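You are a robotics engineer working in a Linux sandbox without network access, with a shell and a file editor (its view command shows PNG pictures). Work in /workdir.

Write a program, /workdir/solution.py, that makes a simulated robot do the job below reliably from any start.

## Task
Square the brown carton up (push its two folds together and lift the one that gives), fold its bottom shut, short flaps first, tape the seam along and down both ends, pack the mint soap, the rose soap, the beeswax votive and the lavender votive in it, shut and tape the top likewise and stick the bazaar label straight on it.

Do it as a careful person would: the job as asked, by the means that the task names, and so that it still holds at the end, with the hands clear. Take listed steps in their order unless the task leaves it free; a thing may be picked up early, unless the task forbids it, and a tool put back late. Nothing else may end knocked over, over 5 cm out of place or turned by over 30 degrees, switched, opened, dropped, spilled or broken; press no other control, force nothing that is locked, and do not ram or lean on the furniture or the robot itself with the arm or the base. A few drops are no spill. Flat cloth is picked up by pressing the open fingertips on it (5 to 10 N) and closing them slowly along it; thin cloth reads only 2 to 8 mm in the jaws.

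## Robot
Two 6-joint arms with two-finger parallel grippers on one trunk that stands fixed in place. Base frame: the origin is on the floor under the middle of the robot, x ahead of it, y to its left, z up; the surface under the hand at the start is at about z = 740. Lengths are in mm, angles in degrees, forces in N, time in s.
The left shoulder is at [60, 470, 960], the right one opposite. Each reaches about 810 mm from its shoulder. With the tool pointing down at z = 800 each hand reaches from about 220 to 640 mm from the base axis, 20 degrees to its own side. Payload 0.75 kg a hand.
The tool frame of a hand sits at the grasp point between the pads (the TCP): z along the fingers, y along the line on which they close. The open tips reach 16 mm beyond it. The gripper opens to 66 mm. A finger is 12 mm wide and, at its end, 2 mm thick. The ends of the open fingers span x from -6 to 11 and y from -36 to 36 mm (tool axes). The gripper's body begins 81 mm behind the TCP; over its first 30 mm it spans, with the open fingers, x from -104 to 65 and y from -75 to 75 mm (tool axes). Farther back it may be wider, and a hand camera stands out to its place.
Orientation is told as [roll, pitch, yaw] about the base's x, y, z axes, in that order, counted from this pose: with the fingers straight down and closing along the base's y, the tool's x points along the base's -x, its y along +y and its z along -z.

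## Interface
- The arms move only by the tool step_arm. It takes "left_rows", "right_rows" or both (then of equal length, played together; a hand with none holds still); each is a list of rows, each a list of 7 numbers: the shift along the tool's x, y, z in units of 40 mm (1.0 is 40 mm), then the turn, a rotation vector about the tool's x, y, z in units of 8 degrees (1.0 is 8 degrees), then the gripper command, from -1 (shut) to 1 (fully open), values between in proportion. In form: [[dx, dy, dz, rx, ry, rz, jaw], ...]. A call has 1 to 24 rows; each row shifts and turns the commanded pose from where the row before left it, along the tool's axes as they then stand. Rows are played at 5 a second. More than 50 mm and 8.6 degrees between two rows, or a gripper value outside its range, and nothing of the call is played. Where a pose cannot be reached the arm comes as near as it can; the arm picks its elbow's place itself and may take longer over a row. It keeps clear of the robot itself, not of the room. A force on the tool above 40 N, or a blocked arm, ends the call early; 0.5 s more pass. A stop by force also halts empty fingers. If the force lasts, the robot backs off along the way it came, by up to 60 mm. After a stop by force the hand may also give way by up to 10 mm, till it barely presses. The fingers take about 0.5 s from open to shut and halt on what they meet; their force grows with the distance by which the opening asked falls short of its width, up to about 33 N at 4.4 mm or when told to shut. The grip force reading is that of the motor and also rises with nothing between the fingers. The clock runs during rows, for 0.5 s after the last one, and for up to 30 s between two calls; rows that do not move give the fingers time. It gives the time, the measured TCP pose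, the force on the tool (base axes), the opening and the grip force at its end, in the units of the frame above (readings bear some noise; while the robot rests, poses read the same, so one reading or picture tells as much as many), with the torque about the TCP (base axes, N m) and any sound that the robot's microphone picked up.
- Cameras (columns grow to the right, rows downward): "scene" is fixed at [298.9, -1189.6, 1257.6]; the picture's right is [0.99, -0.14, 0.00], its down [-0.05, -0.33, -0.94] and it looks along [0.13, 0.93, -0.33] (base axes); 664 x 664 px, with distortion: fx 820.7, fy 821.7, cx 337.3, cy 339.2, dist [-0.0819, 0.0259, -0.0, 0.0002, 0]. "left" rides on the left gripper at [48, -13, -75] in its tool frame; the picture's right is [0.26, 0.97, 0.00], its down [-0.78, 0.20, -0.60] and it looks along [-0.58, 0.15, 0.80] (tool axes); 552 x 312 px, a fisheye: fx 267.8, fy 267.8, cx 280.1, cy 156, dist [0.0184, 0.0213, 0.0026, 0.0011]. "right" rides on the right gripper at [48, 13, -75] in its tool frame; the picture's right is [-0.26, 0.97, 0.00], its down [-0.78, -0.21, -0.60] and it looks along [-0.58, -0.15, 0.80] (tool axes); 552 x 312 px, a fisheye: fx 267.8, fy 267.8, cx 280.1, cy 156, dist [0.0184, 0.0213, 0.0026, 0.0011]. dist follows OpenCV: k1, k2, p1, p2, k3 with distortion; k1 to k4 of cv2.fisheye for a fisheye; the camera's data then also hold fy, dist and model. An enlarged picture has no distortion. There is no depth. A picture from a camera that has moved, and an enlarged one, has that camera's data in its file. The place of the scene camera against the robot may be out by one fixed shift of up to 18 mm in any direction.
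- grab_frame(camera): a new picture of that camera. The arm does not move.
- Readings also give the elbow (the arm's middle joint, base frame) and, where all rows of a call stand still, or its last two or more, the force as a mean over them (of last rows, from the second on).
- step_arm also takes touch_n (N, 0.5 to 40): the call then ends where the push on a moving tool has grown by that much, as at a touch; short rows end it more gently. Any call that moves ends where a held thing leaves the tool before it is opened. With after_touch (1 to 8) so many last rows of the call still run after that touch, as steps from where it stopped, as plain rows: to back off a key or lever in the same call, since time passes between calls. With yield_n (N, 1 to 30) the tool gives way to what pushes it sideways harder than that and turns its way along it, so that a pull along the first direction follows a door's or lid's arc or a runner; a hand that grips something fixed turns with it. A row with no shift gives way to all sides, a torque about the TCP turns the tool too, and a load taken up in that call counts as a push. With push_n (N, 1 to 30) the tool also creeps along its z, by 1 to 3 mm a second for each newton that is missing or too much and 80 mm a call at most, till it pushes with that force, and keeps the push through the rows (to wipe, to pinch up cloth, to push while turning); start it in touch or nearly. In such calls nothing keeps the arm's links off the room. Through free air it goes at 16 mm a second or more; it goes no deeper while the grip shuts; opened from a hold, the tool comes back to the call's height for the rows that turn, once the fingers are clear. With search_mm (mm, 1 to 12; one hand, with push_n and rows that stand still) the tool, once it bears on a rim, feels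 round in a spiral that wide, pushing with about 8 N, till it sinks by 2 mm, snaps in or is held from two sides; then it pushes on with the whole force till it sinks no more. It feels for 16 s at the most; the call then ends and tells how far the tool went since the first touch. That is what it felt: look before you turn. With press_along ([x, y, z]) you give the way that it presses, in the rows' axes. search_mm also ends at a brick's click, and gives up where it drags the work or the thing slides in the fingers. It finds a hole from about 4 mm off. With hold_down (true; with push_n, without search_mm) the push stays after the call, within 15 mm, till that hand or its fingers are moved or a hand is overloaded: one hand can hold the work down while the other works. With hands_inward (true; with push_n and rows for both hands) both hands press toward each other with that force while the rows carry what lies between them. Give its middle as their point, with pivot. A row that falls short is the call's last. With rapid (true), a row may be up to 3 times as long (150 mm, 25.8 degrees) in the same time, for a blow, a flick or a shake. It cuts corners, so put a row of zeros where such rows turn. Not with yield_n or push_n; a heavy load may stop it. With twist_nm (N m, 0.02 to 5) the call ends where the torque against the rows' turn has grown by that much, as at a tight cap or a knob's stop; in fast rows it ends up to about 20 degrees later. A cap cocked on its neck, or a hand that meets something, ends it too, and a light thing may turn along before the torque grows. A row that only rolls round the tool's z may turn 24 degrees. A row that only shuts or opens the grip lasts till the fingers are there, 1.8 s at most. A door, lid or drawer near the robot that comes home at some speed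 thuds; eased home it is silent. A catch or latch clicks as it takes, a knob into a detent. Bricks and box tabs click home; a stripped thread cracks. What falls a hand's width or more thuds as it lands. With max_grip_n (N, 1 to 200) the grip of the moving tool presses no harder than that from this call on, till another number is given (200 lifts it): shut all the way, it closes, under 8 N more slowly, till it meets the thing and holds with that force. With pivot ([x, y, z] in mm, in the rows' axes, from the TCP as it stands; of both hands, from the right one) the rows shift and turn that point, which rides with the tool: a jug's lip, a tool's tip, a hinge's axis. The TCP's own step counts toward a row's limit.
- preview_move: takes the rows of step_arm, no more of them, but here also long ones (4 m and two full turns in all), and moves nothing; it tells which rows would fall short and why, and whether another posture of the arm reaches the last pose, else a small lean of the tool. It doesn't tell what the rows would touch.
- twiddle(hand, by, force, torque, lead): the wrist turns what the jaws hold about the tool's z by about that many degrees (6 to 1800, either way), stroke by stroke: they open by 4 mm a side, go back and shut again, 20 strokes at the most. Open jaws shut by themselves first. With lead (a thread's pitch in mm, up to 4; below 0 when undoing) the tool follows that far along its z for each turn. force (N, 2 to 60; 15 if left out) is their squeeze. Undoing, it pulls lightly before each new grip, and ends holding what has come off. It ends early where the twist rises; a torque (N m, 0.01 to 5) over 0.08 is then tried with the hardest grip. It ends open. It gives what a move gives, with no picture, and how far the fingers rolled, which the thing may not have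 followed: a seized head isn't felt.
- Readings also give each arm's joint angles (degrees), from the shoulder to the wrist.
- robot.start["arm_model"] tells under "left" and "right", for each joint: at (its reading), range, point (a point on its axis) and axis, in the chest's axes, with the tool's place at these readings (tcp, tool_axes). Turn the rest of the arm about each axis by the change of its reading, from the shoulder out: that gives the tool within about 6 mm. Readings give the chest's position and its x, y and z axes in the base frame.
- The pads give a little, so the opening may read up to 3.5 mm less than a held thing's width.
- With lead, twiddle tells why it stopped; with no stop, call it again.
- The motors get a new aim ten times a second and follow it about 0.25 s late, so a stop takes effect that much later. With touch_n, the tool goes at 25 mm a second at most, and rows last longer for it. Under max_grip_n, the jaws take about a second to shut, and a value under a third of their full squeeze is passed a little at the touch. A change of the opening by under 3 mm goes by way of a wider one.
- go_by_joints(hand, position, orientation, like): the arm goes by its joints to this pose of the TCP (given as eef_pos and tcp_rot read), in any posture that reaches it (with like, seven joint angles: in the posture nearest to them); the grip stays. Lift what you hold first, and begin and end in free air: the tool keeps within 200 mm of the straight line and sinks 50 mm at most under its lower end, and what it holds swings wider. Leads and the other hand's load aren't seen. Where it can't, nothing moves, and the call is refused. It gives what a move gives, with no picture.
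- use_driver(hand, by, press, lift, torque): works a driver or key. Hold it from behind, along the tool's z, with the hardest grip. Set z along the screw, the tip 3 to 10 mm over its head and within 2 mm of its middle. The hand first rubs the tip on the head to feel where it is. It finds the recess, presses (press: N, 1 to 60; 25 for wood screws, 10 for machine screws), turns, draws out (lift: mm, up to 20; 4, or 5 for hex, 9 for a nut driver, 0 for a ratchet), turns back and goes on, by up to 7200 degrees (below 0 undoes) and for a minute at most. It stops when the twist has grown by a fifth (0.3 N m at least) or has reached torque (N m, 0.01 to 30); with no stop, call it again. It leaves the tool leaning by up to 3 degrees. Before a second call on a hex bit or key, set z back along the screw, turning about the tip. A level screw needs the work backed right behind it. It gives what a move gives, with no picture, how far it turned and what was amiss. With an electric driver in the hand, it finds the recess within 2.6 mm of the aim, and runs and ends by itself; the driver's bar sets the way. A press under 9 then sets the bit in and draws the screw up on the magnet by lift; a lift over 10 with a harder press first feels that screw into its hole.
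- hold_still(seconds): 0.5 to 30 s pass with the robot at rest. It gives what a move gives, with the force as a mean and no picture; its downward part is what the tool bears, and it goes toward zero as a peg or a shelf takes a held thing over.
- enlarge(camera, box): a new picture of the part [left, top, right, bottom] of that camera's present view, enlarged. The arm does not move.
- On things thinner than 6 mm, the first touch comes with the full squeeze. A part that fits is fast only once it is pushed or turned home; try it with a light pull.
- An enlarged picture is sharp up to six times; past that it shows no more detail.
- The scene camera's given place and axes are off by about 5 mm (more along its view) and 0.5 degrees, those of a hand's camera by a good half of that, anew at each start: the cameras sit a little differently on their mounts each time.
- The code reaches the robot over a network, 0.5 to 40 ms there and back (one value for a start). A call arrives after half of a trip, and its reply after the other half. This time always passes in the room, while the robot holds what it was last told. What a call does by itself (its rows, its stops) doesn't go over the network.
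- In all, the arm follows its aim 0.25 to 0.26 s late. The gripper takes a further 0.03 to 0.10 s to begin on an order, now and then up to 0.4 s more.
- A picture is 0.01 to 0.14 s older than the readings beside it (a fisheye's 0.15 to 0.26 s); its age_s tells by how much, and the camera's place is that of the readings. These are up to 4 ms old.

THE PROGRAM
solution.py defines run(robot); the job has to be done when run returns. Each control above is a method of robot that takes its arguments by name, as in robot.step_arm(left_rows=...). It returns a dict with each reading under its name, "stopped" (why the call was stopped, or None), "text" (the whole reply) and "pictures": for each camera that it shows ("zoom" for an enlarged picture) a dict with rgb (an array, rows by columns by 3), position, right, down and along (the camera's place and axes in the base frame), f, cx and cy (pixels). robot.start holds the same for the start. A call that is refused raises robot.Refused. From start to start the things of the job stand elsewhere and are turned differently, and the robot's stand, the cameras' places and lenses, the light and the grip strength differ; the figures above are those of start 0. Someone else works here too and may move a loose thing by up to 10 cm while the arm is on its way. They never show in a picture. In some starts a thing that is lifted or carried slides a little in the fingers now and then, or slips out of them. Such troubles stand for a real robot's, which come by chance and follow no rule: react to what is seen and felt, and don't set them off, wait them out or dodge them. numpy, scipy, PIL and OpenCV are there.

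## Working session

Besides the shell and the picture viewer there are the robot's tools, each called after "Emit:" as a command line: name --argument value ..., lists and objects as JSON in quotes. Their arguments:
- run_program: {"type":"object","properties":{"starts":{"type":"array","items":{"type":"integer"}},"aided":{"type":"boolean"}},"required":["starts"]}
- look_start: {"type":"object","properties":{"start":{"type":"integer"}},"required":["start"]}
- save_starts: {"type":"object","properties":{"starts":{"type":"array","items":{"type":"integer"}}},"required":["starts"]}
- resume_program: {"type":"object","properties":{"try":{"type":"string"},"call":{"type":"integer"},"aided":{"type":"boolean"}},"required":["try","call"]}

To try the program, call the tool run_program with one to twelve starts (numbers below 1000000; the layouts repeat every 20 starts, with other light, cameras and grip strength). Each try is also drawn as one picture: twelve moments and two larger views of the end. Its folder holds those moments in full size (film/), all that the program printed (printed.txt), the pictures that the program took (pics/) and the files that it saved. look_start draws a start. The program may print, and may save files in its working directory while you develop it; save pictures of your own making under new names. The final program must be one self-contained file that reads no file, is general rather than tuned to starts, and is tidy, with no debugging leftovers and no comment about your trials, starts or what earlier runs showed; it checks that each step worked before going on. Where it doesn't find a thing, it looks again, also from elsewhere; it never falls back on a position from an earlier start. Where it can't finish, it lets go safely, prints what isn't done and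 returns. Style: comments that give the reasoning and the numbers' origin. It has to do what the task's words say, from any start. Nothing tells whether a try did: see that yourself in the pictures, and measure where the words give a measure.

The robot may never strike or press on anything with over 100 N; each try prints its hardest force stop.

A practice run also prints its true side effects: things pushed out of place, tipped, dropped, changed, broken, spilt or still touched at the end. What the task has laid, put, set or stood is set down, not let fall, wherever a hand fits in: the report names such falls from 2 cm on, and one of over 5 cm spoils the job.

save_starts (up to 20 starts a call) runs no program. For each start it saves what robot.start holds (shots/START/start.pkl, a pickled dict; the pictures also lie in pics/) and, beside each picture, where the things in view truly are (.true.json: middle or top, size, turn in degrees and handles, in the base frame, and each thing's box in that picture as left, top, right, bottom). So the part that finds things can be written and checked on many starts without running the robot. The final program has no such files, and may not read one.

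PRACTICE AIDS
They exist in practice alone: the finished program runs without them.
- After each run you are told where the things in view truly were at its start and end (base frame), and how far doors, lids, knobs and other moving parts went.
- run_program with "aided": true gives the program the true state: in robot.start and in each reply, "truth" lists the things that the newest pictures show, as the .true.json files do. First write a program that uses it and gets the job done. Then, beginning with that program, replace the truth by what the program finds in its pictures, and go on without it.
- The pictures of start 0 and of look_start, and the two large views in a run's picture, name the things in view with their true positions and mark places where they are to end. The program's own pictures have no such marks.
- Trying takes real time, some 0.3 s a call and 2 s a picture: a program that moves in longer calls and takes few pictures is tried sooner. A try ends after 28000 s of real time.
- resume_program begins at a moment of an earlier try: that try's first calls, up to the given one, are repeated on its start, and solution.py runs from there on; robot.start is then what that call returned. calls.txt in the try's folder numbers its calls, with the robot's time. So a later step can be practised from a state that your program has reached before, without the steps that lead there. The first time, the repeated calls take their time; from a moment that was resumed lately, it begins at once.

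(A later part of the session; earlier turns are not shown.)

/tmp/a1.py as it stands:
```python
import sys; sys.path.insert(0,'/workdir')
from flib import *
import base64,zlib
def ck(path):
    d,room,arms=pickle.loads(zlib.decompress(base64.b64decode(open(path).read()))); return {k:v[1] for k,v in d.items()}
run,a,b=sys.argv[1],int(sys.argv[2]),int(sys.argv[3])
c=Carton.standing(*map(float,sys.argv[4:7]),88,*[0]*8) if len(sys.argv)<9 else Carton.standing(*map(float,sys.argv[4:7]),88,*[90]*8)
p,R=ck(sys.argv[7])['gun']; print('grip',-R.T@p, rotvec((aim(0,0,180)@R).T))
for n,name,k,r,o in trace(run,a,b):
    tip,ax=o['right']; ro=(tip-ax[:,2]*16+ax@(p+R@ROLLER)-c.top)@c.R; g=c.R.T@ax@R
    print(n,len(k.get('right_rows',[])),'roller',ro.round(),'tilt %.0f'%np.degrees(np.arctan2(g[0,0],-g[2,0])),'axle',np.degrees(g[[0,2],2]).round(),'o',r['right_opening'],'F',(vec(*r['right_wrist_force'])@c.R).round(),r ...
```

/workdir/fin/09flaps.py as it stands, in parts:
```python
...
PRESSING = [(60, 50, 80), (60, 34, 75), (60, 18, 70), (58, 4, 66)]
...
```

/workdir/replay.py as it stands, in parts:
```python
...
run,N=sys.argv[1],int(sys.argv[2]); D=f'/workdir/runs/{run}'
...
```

View /workdir/pics/a.png

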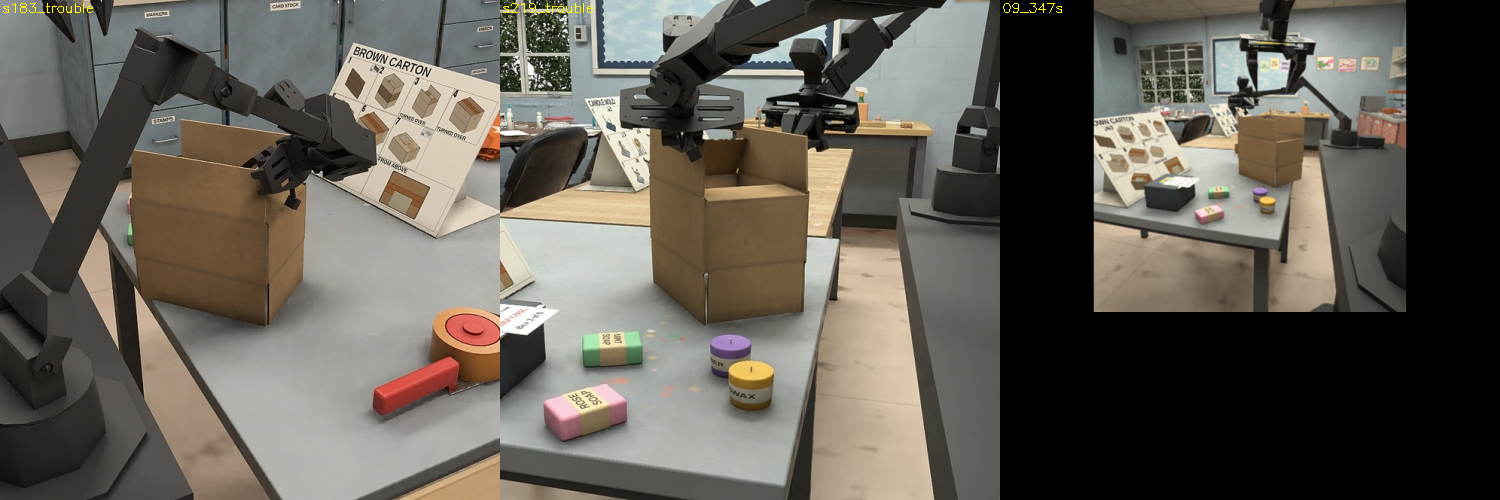

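```bash
cd /workdir; grep -n "def bend_short" -A26 runs/079_start12/solution.py | cut -d- -f2-; grep -n "^SHORT_\|^BEND\|^def hand_balls" -A3 runs/079_start12/solution.py | head -20; grep -n "def hand_balls" -B3 -A22 fin/02room.py | cut -d- -f2-; ls runs | cut -c1-3 | uniq -c | tail -12 | tr '\n' ' '
```

```text
1606:    def bend_short(self, k):
        """Bends a short flap over by a light pinch; the table takes the couple, so the carton stays put."""
        c, options = self.carton, []
        az, first = azimuth(c.out(k)), c.folds[k]
        for roll, side, along, (most, last) in product((90, -90), (0, -10, 10, -20, 20), (0, -15, 15), BENDING_LEANS):
            def pose(fold, lean, r=61):
                # Once the flap turns on between the fingertips, its edge parts them.
                gape = (c.out(k) * cosd(lean) + Z * sind(lean)) * (FLAP - r) * sind(fold - lean)
                return tip_row(c.on_flap(k, fold, r, along) - gape / 2, aim(az, lean, roll) @ turn(Y, side))
            way = [pose(first, first, 105)._replace(jaw=50)] + [pose(fold, fold) for fold in np.linspace(first, most, 4)]
            way += [pose(most + (85 - most) * t, most + (last - most) * t) for t in np.linspace(0, 1, 9)[1:]]
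            options.append((way, -abs(side) / 10 - abs(along) / 10 + most / 2 + last / 10))
        plan = self.choose("right", options, SHUT, (f"carton flap {k}", "carton wall"))
        way = self.begin(plan, "pinch a short flap")
        self.move("right", way[1], speed=80)
        self.move("right", Row(jaw=SHUT), *[STAY] * 5, max_grip_n=BENDING_GRIP)
        self.move("right", *way[2:], speed=40)
        p = self.right.p
        self.move("right", Row(jaw=40), STAY, STAY, Row(p + Z * 30 - c.out(k) * 10), Row(p + Z * 85), speed=80, max_grip_n=200)

    def crease_short(self, k):
        """Squeezes a bent short flap against its own wall. It springs back by 45 %, and so comes to lie level."""
        c, options = self.carton, []
        az, first, r = azimuth(c.out(k)), c.folds[k], 43
        marks = [(r * sind(first) - 3, 80, OPEN), (r * sind(first) - 3, r * cosd(first) + 12, OPEN)]
        marks += [(r * sind(fold), r * cosd(fold) + 2, OPEN) for fold in np.linspace(first, 110, 5)]
        marks += [(33, -28, 45), (21, -37, 26), (9, -40, 10)]      # the inner fingertip, and the opening
185:def hand_balls(hand, jaw):
186-    """Balls (x, y, z, radius) in the tool's frame that cover the hand, as measured on enlarged pictures."""
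187-    balls = [(48, -13 * SIDE[hand], -75, 18), (-55, 0, -128, 20), (-92, 9, -114, 21), (-92, -9, -114, 21),
188-             (0, 0, -130, 35), (0, 0, -165, 33), (0, 0, -200, 38)]
--
1577:BENDING_LEANS = (42, 35), (42, 20), (36, 25), (36, 10), (30, 10)      # the hand's greatest lean, and its last
1578:BENDING_GRIP = 14.0
1579-STRADDLE = 38.0      # across the seam, between the two fingertips that hold both long flaps down
1580-END_LOOKS = ("right", SEAM, 55), ("right", 90, 40), ("right", 40, 30)
1581-
    return norm(np.maximum(d, 0)) + np.minimum(d.max(-1), 0)


25:def hand_balls(hand, jaw):
    """Balls (x, y, z, radius) in the tool's frame that cover the hand, as measured on enlarged pictures."""
    balls = [(48, -13 * SIDE[hand], -75, 18), (-55, 0, -128, 20), (-92, 9, -114, 21), (-92, -9, -114, 21),
             (0, 0, -130, 35), (0, 0, -165, 33), (0, 0, -200, 38)]
    for s in (-1, 1):
        y = jaw / 2
        balls += [(2, s * (y + 1), 10, 6), (2, s * (y + 4), -6, 11), (0, s * (y + 5), -72, 16)]
        for x in (-1, 1):
            balls += [(7 * x, s * (y + 10), -28, 12), (16 * x, s * (y + 13), -52, 14),
                      (18 * x, s * 20, -96, 18), (12 * x, s * 58, -96, 18)]
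    return np.array(balls, float)


def arm_balls(hand, qs, carried):
    """Centres and radii of the balls round a forearm, its hand and what that carries, for a stack of postures."""
    elbow, wrist, _, R = chain(hand, np.atleast_2d(qs))
    on_hand = (wrist + R @ Z * HAND)[:, None] + carried[:, :3] @ R.transpose(0, 2, 1)
    on_arm = elbow[:, None] + (wrist - elbow)[:, None] * np.arange(7)[:, None] / 7
    return np.concatenate([on_hand, on_arm], 1), np.concatenate([carried[:, 3], np.full(7, 36.0)])


class Room(dict):
    """The things to keep clear of, as lists of boxes by name."""
      1 071       3 072       1 073       3 074       1 075       1 076       1 077       1 078       5 079       6 080       1 081       6 082 
```

```bash
cd /workdir; for d in runs/079_* runs/074_* runs/072_*; do echo "# $d"; grep -A22 "square the carton" $d/log.txt | tail -n +2| cut -c1-110 | grep "see\|TROUBLE" | sed 's/  */ /g' | head -9; done
```

```text
# runs/079_start0
 [92] see [ 395. -197. 133. 80. 0. -1. 2. -0.] 0.88 233
 [105] see [ 402. -224. 127. 84. 35. -3. 2. 0.] 0.89 256
 [114] see [ 396. -215. 125. 87. 97. -4. 2. 1.] 0.89 254
 [124] see [ 379. -195. 125. 87. 90. -3. 12. 1.] 0.72 223
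 [135] see [ 400. -223. 125. 87. 89. -4. 26. 1.] 0.82 222
 [145] see [ 383. -204. 124. 87. 88. -3. 33. 1.] 0.67 212
 [147] see [ 382. -204. 124. 88. 88. -4. 34. -1.] 0.7 293
 [155] see [ 353. -152. 124. 87. 89. -6. 33. 1.] 0.77 261
 [166] see [ 341. -130. 123. 88. 88. -7. 35. 0.] 0.73 255
# runs/079_start12
 [96] see [ 387. -194. 133. 80. 3. 1. -1. -3.] 0.9 253
 [107] see [ 392. -221. 125. 84. 37. -1. -0. -3.] 0.84 247
 [115] see [ 386. -215. 121. 87. 109. -1. 1. -3.] 0.9 249
 [126] see [ 377. -195. 121. 87. 103. -4. 36. -3.] 0.77 248
 [136] see [ 389. -210. 119. 88. 94. -4. 93. -3.] 0.74 234
 [154] see [ 403. -199. 133. 87. 94. -4. 94. -3.] 0.8 259
 [179] see [ 411. -189. 129. 89. 90. 90. 89. 0.] 0.94 154
 [195] see [ 412. -194. 130. 87. 90. 85. 89. 89.] 0.94 100
 [282] see [ 417. -190. 130. 88. 90. 84. 89. 89.] 0.68 145
# runs/079_start2
 [112] see [ 391. -195. 133. 79. 4. -0. 1. -2.] 0.9 262
 [125] see [ 396. -219. 128. 84. 36. -2. 1. -1.] 0.88 271
 [133] see [ 393. -217. 127. 84. 149. -2. 2. -1.] 0.91 285
 [143] see [ 385. -190. 123. 87. 121. -2. 32. -1.] 0.78 262
 [153] see [ 370. -166. 122. 87. 123. -2. 32. -1.] 0.76 262
 [162] see [ 357. -147. 122. 87. 125. -2. 34. -1.] 0.79 287
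 [171] see [ 368. -158. 120. 88. 90. -6. 92. -2.] 0.72 259
 [184] see [ 397. -196. 134. 88. 90. -5. 92. -2.] 0.73 230
 [209] see [ 350. -249. 151. 88. 91. 100. 93. -4.] 0.81 133
# runs/079_start5
 [119] see [ 387. -194. 134. 79. 5. 0. 1. -3.] 0.84 232
 [130] see [ 398. -224. 127. 84. 34. -2. 0. -2.] 0.83 242
 [140] see [ 406. -245. 125. 85. 36. -2. 0. -3.] 0.81 240
 [147] see [ 397. -237. 122. 87. 107. -2. 1. -2.] 0.85 235
 [157] see [ 388. -212. 122. 87. 101. -2. 11. -2.] 0.79 236
 [168] see [ 374. -191. 123. 87. 91. -5. 49. -2.] 0.73 252
 [177] see [ 385. -202. 122. 88. 91. -5. 92. -2.] 0.7 220
 [193] see [ 400. -196. 133. 88. 91. -5. 92. -2.] 0.72 227
 [217] see [ 332. -257. 131. 92. 93. 94. 92. 2.] 0.79 112
# runs/079_start9
 [110] see [ 392. -198. 133. 78. 7. 1. 1. -3.] 0.9 260
 [122] see [ 397. -230. 125. 84. 32. -2. 0. -2.] 0.82 240
 [132] see [ 404. -246. 123. 85. 37. -1. 0. -2.] 0.83 247
 [140] see [ 396. -239. 119. 87. 106. -1. 1. -2.] 0.92 241
 [151] see [ 385. -213. 118. 87. 86. -1. 33. -1.] 0.8 258
 [160] see [ 374. -189. 117. 87. 86. -1. 35. -1.] 0.79 263
 [168] see [ 385. -205. 116. 88. 86. -5. 93. -2.] 0.71 237
 [186] see [ 403. -195. 133. 88. 86. -5. 94. -3.] 0.72 231
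 [212] see [ 363. -253. 146. 87. 87. 56. 94. 10.] 0.71 135
# runs/074_start2
# runs/074_start5
 [104] see [ 397. -198. 133. 80. -2. -0. 1. -2.] 0.93 219
 [117] see [ 406. -228. 127. 84. 33. -2. 1. -1.] 0.91 213
 [130] see [ 414. -246. 125. 85. 39. -2. 1. -2.] 0.92 206
 [139] see [ 409. -242. 122. 87. 92. -2. 1. -2.] 0.9 189
 [151] see [ 382. -189. 121. 87. 99. -1. 8. -2.] 0.93 236
 [164] see [ 346. -185. 123. 87. 105. -0. 30. -2.] 0.76 228
 [174] see [ 339. -170. 123. 87. 93. -6. 39. -2.] 0.85 265
[177] TROUBLE fold the bottom's short flaps the right hand was stopped: stopped in row 14 (right hand): the he
# runs/074_start9
 [106] see [ 386. -194. 134. 77. 0. 1. 1. -3.] 0.95 255
 [119] see [ 386. -226. 124. 84. 33. -2. -0. -2.] 0.9 227
 [130] see [ 393. -242. 120. 85. 40. -2. -0. -3.] 0.9 208
 [138] see [ 389. -236. 117. 87. 85. -2. 1. -2.] 0.9 194
 [149] see [ 384. -222. 117. 88. 86. -6. 40. -2.] 0.83 217
 [158] see [ 393. -237. 116. 88. 89. -5. 89. -3.] 0.86 191
 [173] see [ 401. -193. 133. 88. 91. -5. 86. -3.] 0.85 226
# runs/072_start1
# runs/072_start2
# runs/072_start5
```

```bash
cd /workdir
cat fin/07goods.py | sed -n 60,160p; sed -n 1,128p fin/06find.py; sed -n 150,161p fin/06find.py
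```

```text
        """Grips a good and lifts it. Tells whether it is held; if not, its place is known anew."""
        hand, arm = plan.hand, self.arms[plan.hand]
        self.park(*set(SIDE) - {hand})
        above = self.begin(plan, f"grip the {name}")[0]
        if self.find(name, [self.look(hand)]) > 15 or norm(arm.p - above.p) > 1:
            return False
        row = holding(name, self.places[name], grip)
        row = Row(row.p, row.R if is_soap(name) else above.R)
        if not self.move(hand, Row(row.p - row.R[:, 2] * 20 + Z * 15, row.R), row, speed=80, may_stop=True):
            self.move(hand, Row(jaw=SHUT), STAY, STAY, max_grip_n=20)
            arm.load = np.array([[*(row.R.T @ (level(self.places[name], TABLE_Z + 15) - row.p)), 42 if is_soap(name) else 31]])
            # The goods are 46 and 48 across: less as the pads give, more if held aslant.
            if 40 < arm.opening < 56 and not self.move(hand, Row(row.p + Z * 60), speed=100, may_stop=True):
                self.forget(name)
                return True
        arm.load = NO_LOAD
        self.move(hand, Row(jaw=OPEN), STAY, Row(above.p))
        self.find(name)
        return False

    def put(self, name, plan):
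        """Sets the held good down at the end of the plan's way and draws the hand back along it."""
        arm = self.arms[plan.hand]
        *over, down = self.begin(plan, f"set the {name} down")
        self.move(plan.hand, *over[1:], Row(down.p + Z * 8), speed=80)
        self.feel(plan.hand, -Z, 24, lag=2)
        self.move(plan.hand, Row(jaw=arm.opening + 11), STAY, STAY)
        arm.load = NO_LOAD
        self.move(plan.hand, *over[::-1], speed=90)

    def free_spots(self, hand, name, kept_free):
        """Places on the table in that hand's reach, best first: those with room, near where the hands pass things."""
        spots = (CELLS + Z * TABLE_Z)[::4, ::4].reshape(-1, 3)
        things = [box for other, boxes in self.room.items() for box in boxes if other not in ("table", name)]
        things += at_place([block((-150, -17, TABLE_Z), 0, (200, 120, 1))], self.places["tape gun"])      # the hand's room
        room = np.minimum(apart(spots, things) - 45, apart(spots, kept_free) - 30)
        good = ((room > 0) & (norm((spots - shoulder(hand))[:, :2]) < 630)
                & (spots[:, 0] > self.edges[0] + 42) & (spots[:, 1] < self.edges[1] - 42))
        return spots[good][np.argsort((norm(spots - HANDOVER) / 6 - np.minimum(room, 30))[good])]

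    def setting_plan(self, hand, name, grip, kept_free, for_packing):
        """(plan, place) for setting a good down outside those boxes, or (None, None)."""
        for spot in self.free_spots(hand, name, kept_free)[:60]:
            options = []
            for az in range(-180, 180, 15):
                place = vec(*spot[:2], az - grip.turn)
                askew = abs(wrap(az - 75, 180)) * is_soap(name)      # from the way the right hand points there
                if apart(footprint(at_place(GOODS[name].solid, place)), kept_free).min() > 3:
                    options.append(([holding(name, place, grip, 60), holding(name, place, grip)], -askew / 4, place))
            plan = self.choose(hand, [option[:2] for option in options], 58, (name,), 10)
            if plan and plan.gap > 4:
                place = next(place for way, _, place in options if way is plan.way)
                packing = for_packing and self.grip_plan("right", name, PACKING_LEANS, place=place)[0]
                if not for_packing or packing and packing.worth > 4:
                    return plan, place
        return None, None

    def moving_plans(self, name, kept_free, for_packing):
        for plan, grip in self.grip_plans(name):
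            # Held aslant, a good turns square to the pads.
            setting, place = self.setting_plan(plan.hand, name, grip._replace(side=0), kept_free, for_packing)
            if setting:
                return plan, grip, setting, place
        return None

    def relocate(self, name, kept_free, for_packing=False):
        """Sets a good down outside those boxes, and if so asked where the right hand can take it for packing."""
        for _ in range(4):
            plans = self.moving_plans(name, kept_free, for_packing)
            if plans is None:
                return False
            plan, grip, setting, place = plans
            if self.take(name, plan, grip):
                self.put(name, setting)
                self.note(name, place)
                self.find(name, [self.look(plan.hand)])
                return True
        raise Trouble(f"the {name} could not be taken")

    def clear_away(self, name, kept_free, for_packing=False):
        """Relocates a good; where the hands find no room for that, its neighbours go first."""
        others = [other for other in GOODS if other != name and len(self.places[other]) == 3]
        others.sort(key=lambda other: norm((self.places[other] - self.places[name])[:2]))
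        while not self.relocate(name, kept_free, for_packing):
            if not others:
                raise Trouble(f"no way is found to move the {name}")
            wanted = [block(self.places[name], 0, (150, 150, 1), True)] + [block(HANDOVER, 0, (110, 110, 1), True)] * for_packing
            self.relocate(others.pop(0), kept_free + wanted)

    def in_the_way(self, boxes, plans=()):
        """The goods that stand in those boxes or would be brushed by a hand that follows one of the plans."""
        gaps = [self.room.gaps(plan.hand, plan.qs, self.arms[plan.hand].balls(SHUT)) for plan in plans]
        return [name for name in GOODS if name in self.places
                and (apart(footprint(self.room[name]), boxes).min() < 0 or any(each[name].min() < 3 for each in gaps))]


# ---------------------------------------------------------------- finding things

# Looks at the table as (x, y, azimuth, lean, roll). Each arm's set turns every joint widely, to show its error.
SURVEY = {"left": [(470, 60, -100, 75, 180), (440, -100, -60, 30, 90), (470, 60, -80, 45, -90),
                   (450, -300, -80, 45, -90), (470, 60, 0, 60, 180), (470, 60, 60, 30, 90)],
          "right": [(450, -300, 60, 75, 180), (450, -300, 120, 15, 0), (470, 60, 140, 45, 90),
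                    (440, -100, 80, 45, 90), (450, -300, 0, 45, 180), (450, -300, -100, 30, -90)]}
PARK = {"left": Row(vec(320, 240, 1090), aim(-70, 22)), "right": Row(vec(310, -450, 1050), aim(40, 8))}
# Where to look for a thing that is not where it was.
SWEEP = [("left", 420, 100), ("right", 450, -200), ("right", 520, -500), ("left", 580, 100), ("right", 600, -150)]


def camera_axis(hand):
    return vec(-0.58, 0.15 * SIDE[hand], 0.8)


def looking(hand, target, R, distance):
    """The pose in which a hand's camera has the target in the middle of its picture."""
    return Row(target - R @ (vec(48, -13 * SIDE[hand], -75) + camera_axis(hand) * distance), R, OPEN)


def sound(found):
    """Whether a fit may be trusted: a right one has 55 to 100 % of its outline on edges, a wrong one under 35."""
    return found.share > 0.45 and found.count >= 12


class Finder(Body):
    """Knows where the loose things and the carton are, and keeps the room up to date with them."""

    def __init__(self, robot):
        super().__init__(robot)
        self.places, self.carton, self.edges = {}, None, None
        # The leaflet stands beyond the things, 700 or more ahead, and leans back by over 20 degrees.
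        self.room["leaflet"] = moved([block((200, 0, 200), 0, (400, 600, 500))], vec(695, 0, TABLE_Z), turn(Y, 20))

    def parked(self, hand):
        return norm(self.arms[hand].p - PARK[hand].p) < 1

    def park(self, *hands):
        for hand in hands:
            if not self.parked(hand) and not self.arms[hand].busy:
                self.go(hand, PARK[hand])
                if self.arms[hand].jaw < OPEN:      # shut fingers fill half of the camera's picture
                    self.move(hand, Row(jaw=OPEN))

    def note(self, name, place):
        self.places[name] = place
        self.room[name] = at_place(KINDS[name].solid, place)

    def forget(self, name):
        del self.places[name], self.room[name]

    def note_carton(self, carton):
        self.carton = carton
        for k, (wall, flap, far_flap) in enumerate(carton.sides()):
            self.room[f"carton wall {k}"], self.room[f"carton flap {k}"] = [wall, far_flap], [flap]

    def survey(self):
        """Looks over the table from many postures, which finds the things and the arms' errors together."""
        self.room["unknown"] = [block((600, 0, 780), 0, (800, 1400, 80))]
        views = [self.look(hand) for hand in SIDE]
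        self.park(*SIDE)
        for hand, looks in SURVEY.items():
            views.append(self.look(hand))
            for x, y, *way in looks:
                self.go(hand, looking(hand, vec(x, y, TABLE_Z), aim(*way), 350))
                views.append(self.look(hand))
            self.park(hand)
        errors = {hand: arm.errors for hand, arm in self.arms.items()}
        # The big and the brightly coloured things show even in the blurred maps of the raw readings.
        for names, reaches in ((["flat carton", *GOODS], (36, 24, 16, 10)), (KINDS, (10, 6, 4, 3))):
            places, errors, share = calibrate(views, {name: seek(views, name)[1] for name in names}, errors, reaches)
            views = [view.corrected(errors[view.hand]) for view in views]
        if share < 0.6:
            raise Trouble("the pictures of the table do not agree with each other")
        for hand, arm in self.arms.items():
            arm.correct(errors[hand])
            arm.restart(*arm.sent)
        self.edges = table_edges(views)
        for name, place in places.items():
            self.note(name, place)
        for name in places:
            self.find(name, views)
        del self.room["unknown"]

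    def look_at(self, hand, target, distance=330.0, toward=None, slant=0.0):
        """A new view of a point, about slant from straight down and, if given, toward an azimuth."""
        options = []
        for az, lean, roll in product(range(-180, 180, 20), (0, 20, 40, 60), (0, 90, -90, 180)):
            R = aim(az, lean, roll)
            sight = R @ camera_axis(hand)
            wanted = aim(azimuth(sight) if toward is None else toward, slant)[:, 2]
            options.append(([looking(hand, target, R, distance)], -norm(sight - wanted) * 40))
        plan = self.choose(hand, options, OPEN, enough=30, other=self.other(hand))
        if plan is None:
            raise Trouble(f"the {hand} hand cannot look at {np.round(target)}")
        self.go(hand, plan.way[0], plan.qs[0])
        return self.look(hand)

    def refit(self, name, views):
        """Seeks a thing in these views: where it was, then near there, then anywhere."""
        walls = self.carton.boxes() if self.carton else []
        was = self.places[name]
        for near in (False, was, None):
            guess = was if near is False else seek(views, name, near)[1]
            found = fit(lambda x: seen_parts(views, {**self.places, name: x}, [name], walls), guess, (20, 20, 15),
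                        (16, 10, 6, 4, 3))
            if sound(found) and max(found.doubt[:2]) < 3:
                self.note(name, found.x)
                return True
        return False

    def find(self, name, views=()):
        """Finds a thing anew, in those views if it shows there, else by looking about. Tells how far it has moved."""
        was = self.places[name]
        if not (views and self.refit(name, views)):
            for hand, x, y in [("left" if was[1] > 0 else "right", *was[:2])] + SWEEP:
                hand = "right" if self.left.busy else hand
                self.park(*set(SIDE) - {hand})
                if self.refit(name, [self.look_at(hand, vec(x, y, TABLE_Z))]):
                    break
            else:
                raise Trouble(f"the {name} is not to be seen")
        change = self.places[name] - was
        return norm(change[:2]) + abs(wrap(change[2], KINDS[name].period or 1))


        A look is (hand, toward, slant), or just (hand,) for one from where that hand is.
        """
        views = [self.look("left")] if self.parked("left") else []
        for hand, *way in looks:
            views.append(self.look_at(hand, self.carton.p + Z * 40, 340, *way) if way else self.look(hand))
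            found = self.fit_carton(views[-2:], make, guesses, spread)
            if found.share > 0.68 and found.count > 60 and max(found.doubt[:2]) < 2:
                self.note_carton(make(*found.x))
                return True
        return False
```

```bash
cd /workdir; sed -n '/^class Opener/,$p' fin/08open.py; cat fin/12label.py
```

```text
class Opener(Mover):
    """Turns the flat carton into a tube that stands with its bottom flaps up."""

    @property
    def spot(self):
        """Where both hands reach all round the carton, and far enough on the table to press on it."""
        return vec(max(400, self.edges[0] + 85), -195, 0)

    def squaring_plans(self, place, least):
        """The left and the right hand's ways to square the carton at a place; None if worth less than least."""
        u, found = heading(place[2]), []
        for skip, offset in product(((), tuple(GOODS)), (0, -25, 25)):
            fold = level(place, TABLE_Z) - u * (LONG + WIDE) / 2 + np.cross(Z, u) * offset
            options = {"left": [], "right": []}
            for lean, roll, yaw in product((32, 27, 37), (90, -90), (0, -15, 15, -30, 30)):
                merit = -abs(yaw) / 5 - abs(lean - 32) / 2 - abs(offset) / 15 - 5 * len(skip) / 4
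                # Each hand leans from outside, the left one more in the end, to clear the rising wall.
                R, end = aim(place[2] + yaw, lean, roll), aim(place[2] + yaw, 43, roll)
                options["left"].append(([at_fold(fold - u * 6 + Z * z, R, BOARD) for z in (70, 0)]
                                        + [at_fold(fold + Z * 12, end, BOARD)], merit))
                R, height = aim(place[2] + 180 + yaw, lean, roll), BOARD + WIDE * sind(2)
                options["right"].append(([at_fold(fold + u * (LONG + WIDE + 7) + Z * z, R, height) for z in (70, 0)]
                                         + [at_fold(fold_arc(fold, u, skew), R, height) for skew in (45, 90, OVERBEND)], merit))
            plans = [self.choose(hand, options[hand], 12, ("flat", "carton", *skip), 12) for hand in SIDE]
            if all(plans) and min(plan.worth for plan in plans) > least:
                found.append(plans)
        return max(found, key=lambda plans: plans[0].worth + plans[1].worth, default=None)

    def standing_plan(self, lying):
        """The right hand's way to pinch the upper bottom flap, let the tube hang from it and stand it on the spot."""
        az, hinge = lying.yaw + 90, lying.hinge(1)
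        hang = vec(max(hinge[0] - 18, 350), np.clip(hinge[1], -260, -130), 990)
        goal = self.spot + heading(SEAM - 90) * (WIDE + BOARD) / 2 + Z * (TABLE_Z + 2 * HINGES[1] + FLAP)
        options = []
        for lean, roll, side in product((85, 77, 69), (90, -90), (0, -15, 15, -30, 30)):
            def pose(p, az, lean):
                return Row(p - aim(az, lean)[:, 2] * FLAP / 2, aim(az, lean, roll) @ turn(Y, side))
            # The hand comes in slanting, over the robot's stand. The hanging tube bends the crease by 5 degrees.
            ahead = hinge - heading(az) * 68
            options.append(([pose(ahead + Z * 50, az, 66), pose(ahead - Z * 8, az, 66), pose(hinge, az, lean),
                             pose(hinge + Z * 50, az, lean), pose(hinge + (hang - hinge) * 0.8 + Z * 8, az, 55),
                             pose(hang, az, -5), pose(goal + Z * 30, SEAM - 90, -5), pose(goal + Z * 2, SEAM - 90, -5),
                             pose(goal + Z * 62, SEAM - 90, 5)],
                            -abs(side) / 5 - (85 - lean) / 4))
        return self.choose("right", options, 60, ("flat", "carton", *GOODS), 15)

    def squaring_place(self):
        """The nearest place for the flat carton at which both hands can square it, and their plans for that."""
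        here = self.places["flat carton"]
        others = [vec(*place) for place in product(range(380, 481, 25), range(-320, -139, 20), range(-110, -59, 10))]
        fixed = footprint(self.room["tape gun"] + self.room["label"])
        for place in [here] + sorted(others, key=lambda other: folds_apart(other, here)):
            least = -9 if place is here else 2      # a drag falls short, so it aims at a clearly better place
            if place is not here and apart(fixed, [flat_outline(place)]).min() < 20:
                continue
            left_fold = level(place, 0) - heading(place[2]) * (LONG + WIDE) / 2
            standing = self.standing_plan(Carton.lying(*left_fold[:2], place[2], 80))
            if standing and standing.worth > least and (plans := self.squaring_plans(place, least)):
                return place, plans
        raise Trouble("there is no place where both hands can square the carton")

    def drag(self, goal, kept_free):
        """One stroke toward the goal with the open fingertips pressed on the flat carton."""
        place, options = self.places["flat carton"], []
        fixed = footprint(self.room["tape gun"] + self.room["label"])
        nearest = min(apart(fixed, [flat_outline(place)]).min(), 12)
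        for a, b in product(range(-150, 151, 50), (-40, 0, 40)):      # on the walls, which do not give
            spot = vec(a, b, 0)
            start, end = (level(x, TABLE_Z + 12) + turn(Z, x[2]) @ spot for x in (place, goal))
            for share in (1.15, 0.6):
                stroke = (end - start) * share
                places = dragged(place, spot, stroke)
                if min(apart(fixed, [flat_outline(x)]).min() for x in places) >= nearest - 2:
                    for lean in (5, 20, 35):
                        R = aim(azimuth(start - shoulder("right")), lean)
                        way = [tip_row(tip, R, OPEN) for tip in (start + Z * 50, start, start + stroke)]
                        options.append((way, -folds_apart(places[-1], goal) / 2 - lean / 5, places))
        plan = self.choose("right", [option[:2] for option in options], OPEN, ("flat", *GOODS))
        if plan is None:
            raise Trouble("the flat carton cannot be drawn nearer")
        places = next(places for way, _, places in options if way is plan.way)
        swept = [flat_outline(x, 10) for x in places]
        for name in self.in_the_way(swept, [plan]):
            self.clear_away(name, swept + kept_free)
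        self.park("left")
        _, start, end = self.begin(plan, "drag the carton")
        self.move("right", Row(start.p + Z * 8))
        self.feel("right", -Z, 24, step=2, lag=2)
        z = self.right.at[2]
        self.move("right", Row(level(start.p, z), push=-Z * 7), STAY, Row(level(end.p, z)), STAY,
                  Row(push=NIL), Row(end.p + Z * 50), speed=60)
        self.note("flat carton", places[-1])
        self.find("flat carton", [self.look_at("right", level(self.places["flat carton"], TABLE_Z), 380)])

    def hemmed_in(self):
        """The goods that no hand could take well once the carton stands on its spot."""
        flat = self.room.pop("flat carton")
        self.room["carton"] = Carton.standing(*self.spot[:2], SEAM, 90, 0, -30, 0, -30, 90, 90, 90, 90).boxes()
        best = {name: next(self.grip_plans(name), [None])[0] for name in GOODS}
        self.room["flat carton"] = flat
        del self.room["carton"]
        return [name for name, plan in best.items() if plan is None or plan.gap < 8]

    def lay_ready(self):
        """Brings the flat carton to where it can be squared, with the goods out of the way; gives the plans."""
        tried = set()
        for _ in range(10):
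            place, plans = self.squaring_place()
            behind = unit(level(-plans[0].way[0].R[:, 2], 0))
            kept_free = [block(self.spot, SEAM, (LONG + 70, WIDE + 70, 1)), flat_outline(place, 10),
                         block(plans[0].way[0].p + behind * 50, azimuth(behind), (120, 70, 1))]
            if place is not self.places["flat carton"]:
                self.drag(place, kept_free)
                continue
            for name in self.in_the_way(kept_free[:1], plans):
                self.clear_away(name, kept_free)
            for name in sorted(set(self.hemmed_in()) - tried):
                tried.add(name)
                self.relocate(name, kept_free)
            self.park(*SIDE)
            self.begin(plans[0], "reach the left fold")
            self.begin(plans[1], "reach the right fold")
            if self.find("flat carton", [self.look(hand) for hand in SIDE]) < 8 and all(
                    norm(self.arms[plan.hand].p - plan.way[0].p) < 1 for plan in plans):
                return plans
        raise Trouble("the flat carton could not be laid ready")

    def push_open(self, left, right, skew):
        """Pushes the right fold toward the left one, which a fingertip stops, and lifts it round its arc."""
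        u, L, R = heading(self.places["flat carton"][2]), self.left, self.right
        start = right.way[1].p - u * 7 - fold_arc(NIL, u, 2)
        flat = (right.way[1].p - left.way[1].p) @ u - 9      # between the hands, once both touch
        planted = (left, right) if skew < 6 else (left,)
        self.together({plan.hand: [Row(plan.way[1].p + Z * 12), Row(plan.way[1].p - Z * 3, push=-Z * 3), STAY]
                       for plan in planted}, speed=50)
        touch = R.at[2]
        for arm in (self.arms[plan.hand] for plan in planted):
            self.move(arm.hand, Row(level(arm.p, arm.at[2] - 0.5)))
        if skew < 6:
            for _ in range(6):      # pressed on the table, the fingertip would not slide
                if R.at[2] < touch + 0.6:
                    self.move("right", Row(R.p + Z * 0.8))
            for _ in range(6):
                before = R.at
                self.move("right", Row(R.p - u * 6, push=-Z * 2 - u * 3), may_stop=True)
                if (R.at - L.at) @ u < flat + 3 and (before - R.at) @ u < 3:
                    break
            start = R.at - fold_arc(NIL, u, 2)
        else:      # a fold that is already up does not lock, and gives way unfelt
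            beside = fold_arc(start, u, skew) + (u * cosd(skew / 2) + Z * sind(skew / 2)) * 20
            self.move("right", Row(beside + Z * 40), Row(beside))

        def arc(angle, force):
            """The fingertip stays in the notch between the fold's boards if it presses along the short wall."""
            inward = -u * cosd(angle) - Z * sind(angle)
            return Row(fold_arc(start, u, angle) + inward * min(2, angle / 20), push=inward * force)

        def lift(force, *angles, stay=STAY):
            nonlocal start
            before, way = L.at, [arc(max(angle, skew), force) for angle in angles]
            held = [stay._replace(push=u * 0.8 * force * cosd(angles[-1]))] * len(way)
            stop = self.together({"left": held, "right": way}, may_stop=True)
            start = start + u * min((L.at - before) @ u, 0)      # the carton follows as the left arm gives way
            return stop

        # The creases need 10 N along the carton to give, up to about 30 degrees, and then less and less.
        if lift(6, 2, 10) or lift(13, 10, 14, 14) or lift(12, 22, 30) or lift(8, 38, 45) or (R.at - L.at) @ u > flat - 30:
            self.together({"left": [Row(push=NIL)], "right": [Row(right.way[1].p + Z * 3, push=NIL)]})
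            self.together({plan.hand: [plan.way[0]] for plan in (left, right)})
            return
        lift(6, 52, 60)
        lift(5, 70, 80, stay=Row(L.p + left.way[2].p - left.way[1].p - u * 6, left.way[2].R))
        lift(5, 87, 95)
        self.move("left", Row(push=NIL), Row(L.p - L.R[:, 2] * 50), Row(L.p - u * 110 + Z * 150), speed=120)
        # Past upright, the fingertip's height alone sets the angle.
        there = np.linspace(95, OVERBEND, 6)
        self.move("right", *(arc(angle, 4) for angle in there), STAY, STAY, *(arc(angle, 0) for angle in there[::-1]),
                  Row(arc(90, 0).p + Z * 45), speed=50)

    def see_lying(self, *skews):
        """Finds the tube as it lies on a long wall; gives the place that it would have if it were flat."""
        c = self.carton
        fold = c.wall(3) - c.R[:, 0] * LONG / 2
        looks = ("right", 30, 50), ("left", -40, 45), ("right", 70, 30)
        if not self.see_tube(Carton.lying, [vec(*fold[:2], c.yaw, skew) for skew in skews], (20, 20, 8, 12), looks):
            raise Trouble("the carton is not seen lying")
        c = self.carton
        return level(c.wall(3) + c.R[:, 0] * WIDE / 2, c.yaw)

    def square(self):
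        """Opens the flat carton till it stays nearly square by itself."""
        plans, skew = self.lay_ready(), 2.0
        for _ in range(5):
            place = self.places["flat carton"]
            self.push_open(*plans, skew)
            self.forget("flat carton")
            self.note_carton(Carton.lying(*(place - heading(place[2]) * (LONG + WIDE) / 2)[:2], place[2], 80))
            self.park("left")
            place, skew = self.see_lying(80, 45, 15, 3), self.carton.skew
            if skew > 72:
                return
            self.note("flat carton", place)
            plans = self.squaring_plans(place, -30)
            if plans is None:
                break
            self.park("right")
            for plan in plans:
                rise = Z * WIDE * sind(skew) * (plan.hand == "right")
                self.go(plan.hand, plan.way[0]._replace(p=plan.way[0].p + rise), plan.qs[0])
        raise Trouble("the carton does not stay square")

    def stand_up(self):
        """Stands the squared tube on the spot, bottom flaps up."""
        for _ in range(3):
            lying = self.carton
            way = self.begin(self.standing_plan(lying), "pinch the carton's flap")
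            self.move("right", Row(jaw=60), *way[1:3], speed=100)
            self.move("right", Row(jaw=SHUT), STAY, STAY, max_grip_n=200)
            self.move("right", *way[3:7], speed=100)
            self.move("right", way[7], speed=40)
            self.move("right", Row(jaw=45), STAY, way[8])
            self.note_carton(Carton.standing(*self.spot[:2], SEAM, lying.skew, *[0] * 8))
            try:
                self.see_carton()
                return
            except Trouble:
                self.note_carton(lying)
                self.see_lying(lying.skew)
        raise Trouble("the carton could not be stood up")


# ---------------------------------------------------------------- the label

LABEL_Z, LABEL_LONG, LABEL_LEAN = 815.0, 114.0, 70.0
LABEL_ASIDE = 25.0      # the leaflet shows it lengthwise, a little to one side of the seam
LABEL_BITE = 16.0       # how far over its edge the fingertips go


def peeling(place, R):
    """The way to pinch the label's free edge and to peel it up and back off its feeder."""
    d = heading(place[2])
    edge = level(place, LABEL_Z) - d * LABEL_LONG / 2
    marks = (-50, 40), (-15, 0), (LABEL_BITE, 0), (6, 15), (-20, 60), (-60, 130)
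    return [tip_row(edge + d * along + Z * up, R) for along, up in marks]


class Labeller(Packer):
    """The left hand lays the label on; the right one rubs it down."""

    def on_top(self, along, up):
        return self.carton.top + self.carton.R @ vec(along, -LABEL_ASIDE, up)

    def label_plans(self):
        """(peeling, laying, the tool's axes against the label); a far label is pinched at a slant."""
        place, found = self.places["label"], []
        for roll, side in product((90, -90), range(-40, 41, 10)):
            R = aim(0, LABEL_LEAN, roll) @ turn(Y, side)
            # The label hangs down by 35 degrees, so its far end lands first, and the rest is rolled on.
            laying = [tip_row(self.on_top(along, up), turn(Z, self.carton.yaw + 180) @ R)
                      for along, up in ((30, 120), (30, 60), (37, 35), (43, 12), (70, 16), (95, 55))]
            plans = [self.choose("left", [(peeling(place, turn(Z, place[2]) @ R), -abs(side) / 4)], 36, ("label",), 12),
                     self.choose("left", [(laying, -abs(side) / 4)], 16, ("carton",), 12)]
            if all(plans):
                found.append((*plans, R))
        if not found:
            raise Trouble("the left hand does not reach the label")
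        return max(found, key=lambda each: min(each[0].worth, each[1].worth))

    def take_label(self):
        """Peels the label off; gives the plan for laying it."""
        self.park("right")
        for _ in range(3):
            self.find("label")
            peel, laying, R = self.label_plans()
            self.go("left", peel.way[0]._replace(jaw=36), peel.qs[0])
            if self.find("label", [self.look("left")]) > 12 or norm(self.left.p - peel.way[0].p) > 1:
                continue
            way = peeling(self.places["label"], turn(Z, self.places["label"][2]) @ R)
            self.move("left", way[1])
            self.settle("left")
            self.move("left", way[2], Row(jaw=SHUT), STAY, STAY, STAY, max_grip_n=200)
            self.move("left", *way[3:], speed=40)
            self.look("left")
            self.left.load = np.array([[*(Z * 16 + R.T @ vec(cosd(35), 0, -sind(35)) * far), 45] for far in (25, 55, 85)])
            return laying
        raise Trouble("the label could not be taken")

    def rubbing_plan(self):
        options = [([tip_row(self.on_top(along, up), aim(self.carton.yaw + yaw, lean, roll), 44)
                     for along, up in ((-12, 70), (-12, 0), (-52, 0))], -abs(yaw) / 3)
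                   for yaw, lean, roll in product((0, -15, -30), (15, 25, 35), (0, 180))]
        return self.choose("right", options, 44, ("carton",), other=self.other("right"))

    def stick_label(self):
        way = self.begin(self.take_label(), "lay the label on")
        self.move("left", way[1], speed=50)
        self.settle("left")
        self.move("left", *way[2:4], speed=40)
        self.left.load = NO_LOAD
        above, down, _ = self.begin(self.rubbing_plan(), "rub the label down")
        self.move("right", Row(down.p + Z * 12), down, Row(push=-Z * 7), STAY, speed=50)
        # The lower finger is glued to the label, and comes off only while that is held down.
        self.move("left", Row(jaw=16), STAY, STAY, *way[4:], speed=30)
        self.park("left")
        e = self.carton.R[:, 0]
        for end in (64, -42):
            self.move("right", Row(down.p + Z * 10), down, Row(push=-Z * 6), Row(down.p + e * end), STAY,
                      Row(push=NIL), Row(down.p + e * end + Z * 30), speed=40)
        self.move("right", Row(above.p))
        self.see_carton()
```

```bash
cd /workdir; python3 /tmp/a1.py 080_start12 262 356 354 -238 121 cks/080_start9_395.txt | awk '{print}' | cut -c1-112 | sed 's/axle.*\] o/o/' | awk 'NR%3==0 || /rip|snap|thud/ || $2>4' | head -60
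```

```text
grip [-47.2 -15.5  -6.7] [ -1.4 -51.3  -1.3]
263 5 roller [-149.   -2.  -55.] tilt 13 o 21.9 F [1. 1. 2.] 
264 1 roller [-147.   -0.  -57.] tilt 13 o 21.9 F [ 6.  7. -7.] 
267 5 roller [-128.    1.  -53.] tilt 13 o 21.9 F [-10.  -8.  -3.] 
270 2 roller [-125.    1.  -54.] tilt 12 o 22.0 F [-9. -8. -4.] 
273 2 roller [-118.    3.  -54.] tilt 12 o 22.3 F [-6. -2. -6.] 
276 2 roller [-111.    2.  -53.] tilt 12 o 22.9 F [-9. -5. -3.] 
277 8 roller [-110.    2.  -13.] tilt 9 o 23.0 F [ -8.  -2. -10.] rip, rip
279 1 roller [-110.    1.   -7.] tilt 7 o 23.0 F [ -7.  -3. -10.] 
282 1 roller [-107.    0.    7.] tilt 8 o 22.9 F [-6. -1. -4.] 
285 1 roller [-101.    4.   14.] tilt 8 o 22.9 F [ -2.   5. -13.] 
288 1 roller [-99.   2.  25.] tilt 8 o 23.5 F [ -1.   4. -10.] 
289 12 roller [-109.    2.    8.] tilt 3 o 22.0 F [-6. -6.  6.] 
290 17 roller [-43.  10.   5.] tilt -22 o 28.5 F [-10.   3.  -5.] 
291 0 roller [5. 9. 0.] tilt -15 o 21.8 F [-1.  3. -4.] snap
293 24 roller [60. -0. 10.] tilt -60 o 22.2 F [-17.   4.   2.] 
294 1 roller [58. -2. 12.] tilt -63 o 22.5 F [-17.   3.   2.] 
297 1 roller [81.  7. -3.] tilt -62 o 22.2 F [ 1. -1.  3.] 
300 1 roller [79.  4. -6.] tilt -63 o 22.3 F [ 1. -1.  7.] 
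303 1 roller [ 77.   4. -13.] tilt -63 o 22.4 F [-0. -1.  7.] 
306 1 roller [ 81.   4. -17.] tilt -64 o 23.2 F [-18.   6.   1.] 
309 1 roller [ 88.   3. -15.] tilt -64 o 23.5 F [-20.   7.   2.] 
312 1 roller [105.   0. -15.] tilt -64 o 23.6 F [-14.   3.   2.] 
315 1 roller [117.   1. -16.] tilt -64 o 23.8 F [-17.   7.   0.] 
318 2 roller [133.   3. -16.] tilt -65 o 23.9 F [-17.   6.  -0.] 
319 6 roller [109.   2. -13.] tilt -64 o 23.0 F [16. -8. -3.] 
321 2 roller [105.   1. -13.] tilt -64 o 22.9 F [ 5. -4. -4.] 
324 2 roller [ 96.   1. -12.] tilt -64 o 22.8 F [-0.  0. -6.] 
327 2 roller [ 88.  -1. -12.] tilt -64 o 23.0 F [ 2. -1. -6.] 
329 11 roller [ 78.  -1. -34.] tilt -68 o 24.3 F [ 3.  1. 11.] 
330 22 roller [140.   3.  61.] tilt -40 o 21.7 F [16. -9.  2.] 
332 24 roller [ 338. -169.  269.] tilt 92 o 21.7 F [  3. -13.  -1.] 
333 24 roller [-399. -100.  -97.] tilt -65 o 21.7 F [ 1. -1. -0.] 
336 1 roller [-393.  -95. -105.] tilt -63 o 21.7 F [4. 4. 2.] 
338 6 roller [-395.  -96. -172.] tilt -64 o 21.7 F [4. 3. 2.] 
339 1 roller [-396.  -98. -172.] tilt -65 o 21.7 F [5. 4. 4.] 
342 1 roller [-397.  -98. -179.] tilt -65 o 21.7 F [5. 4. 4.] 
345 1 roller [-400.  -98. -184.] tilt -67 o 21.8 F [ 5.  5. 11.] 
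348 1 roller [-400. -102. -182.] tilt -67 o 21.7 F [-4. -5. -6.] 
350 8 roller [-380.  -52.  -96.] tilt -65 o 49.7 F [-6. -4. -5.] 
352 0 roller [-380.  -51.  -96.] tilt -65 o 49.7 F [-5. -3. -5.] 
354 0 roller [-380.  -51.  -96.] tilt -65 o 49.7 F [-4. -2. -5.] thud
356 24 roller [-44. -87. -28.] tilt 54 o 65.8 F [6. 6. 0.] 
```

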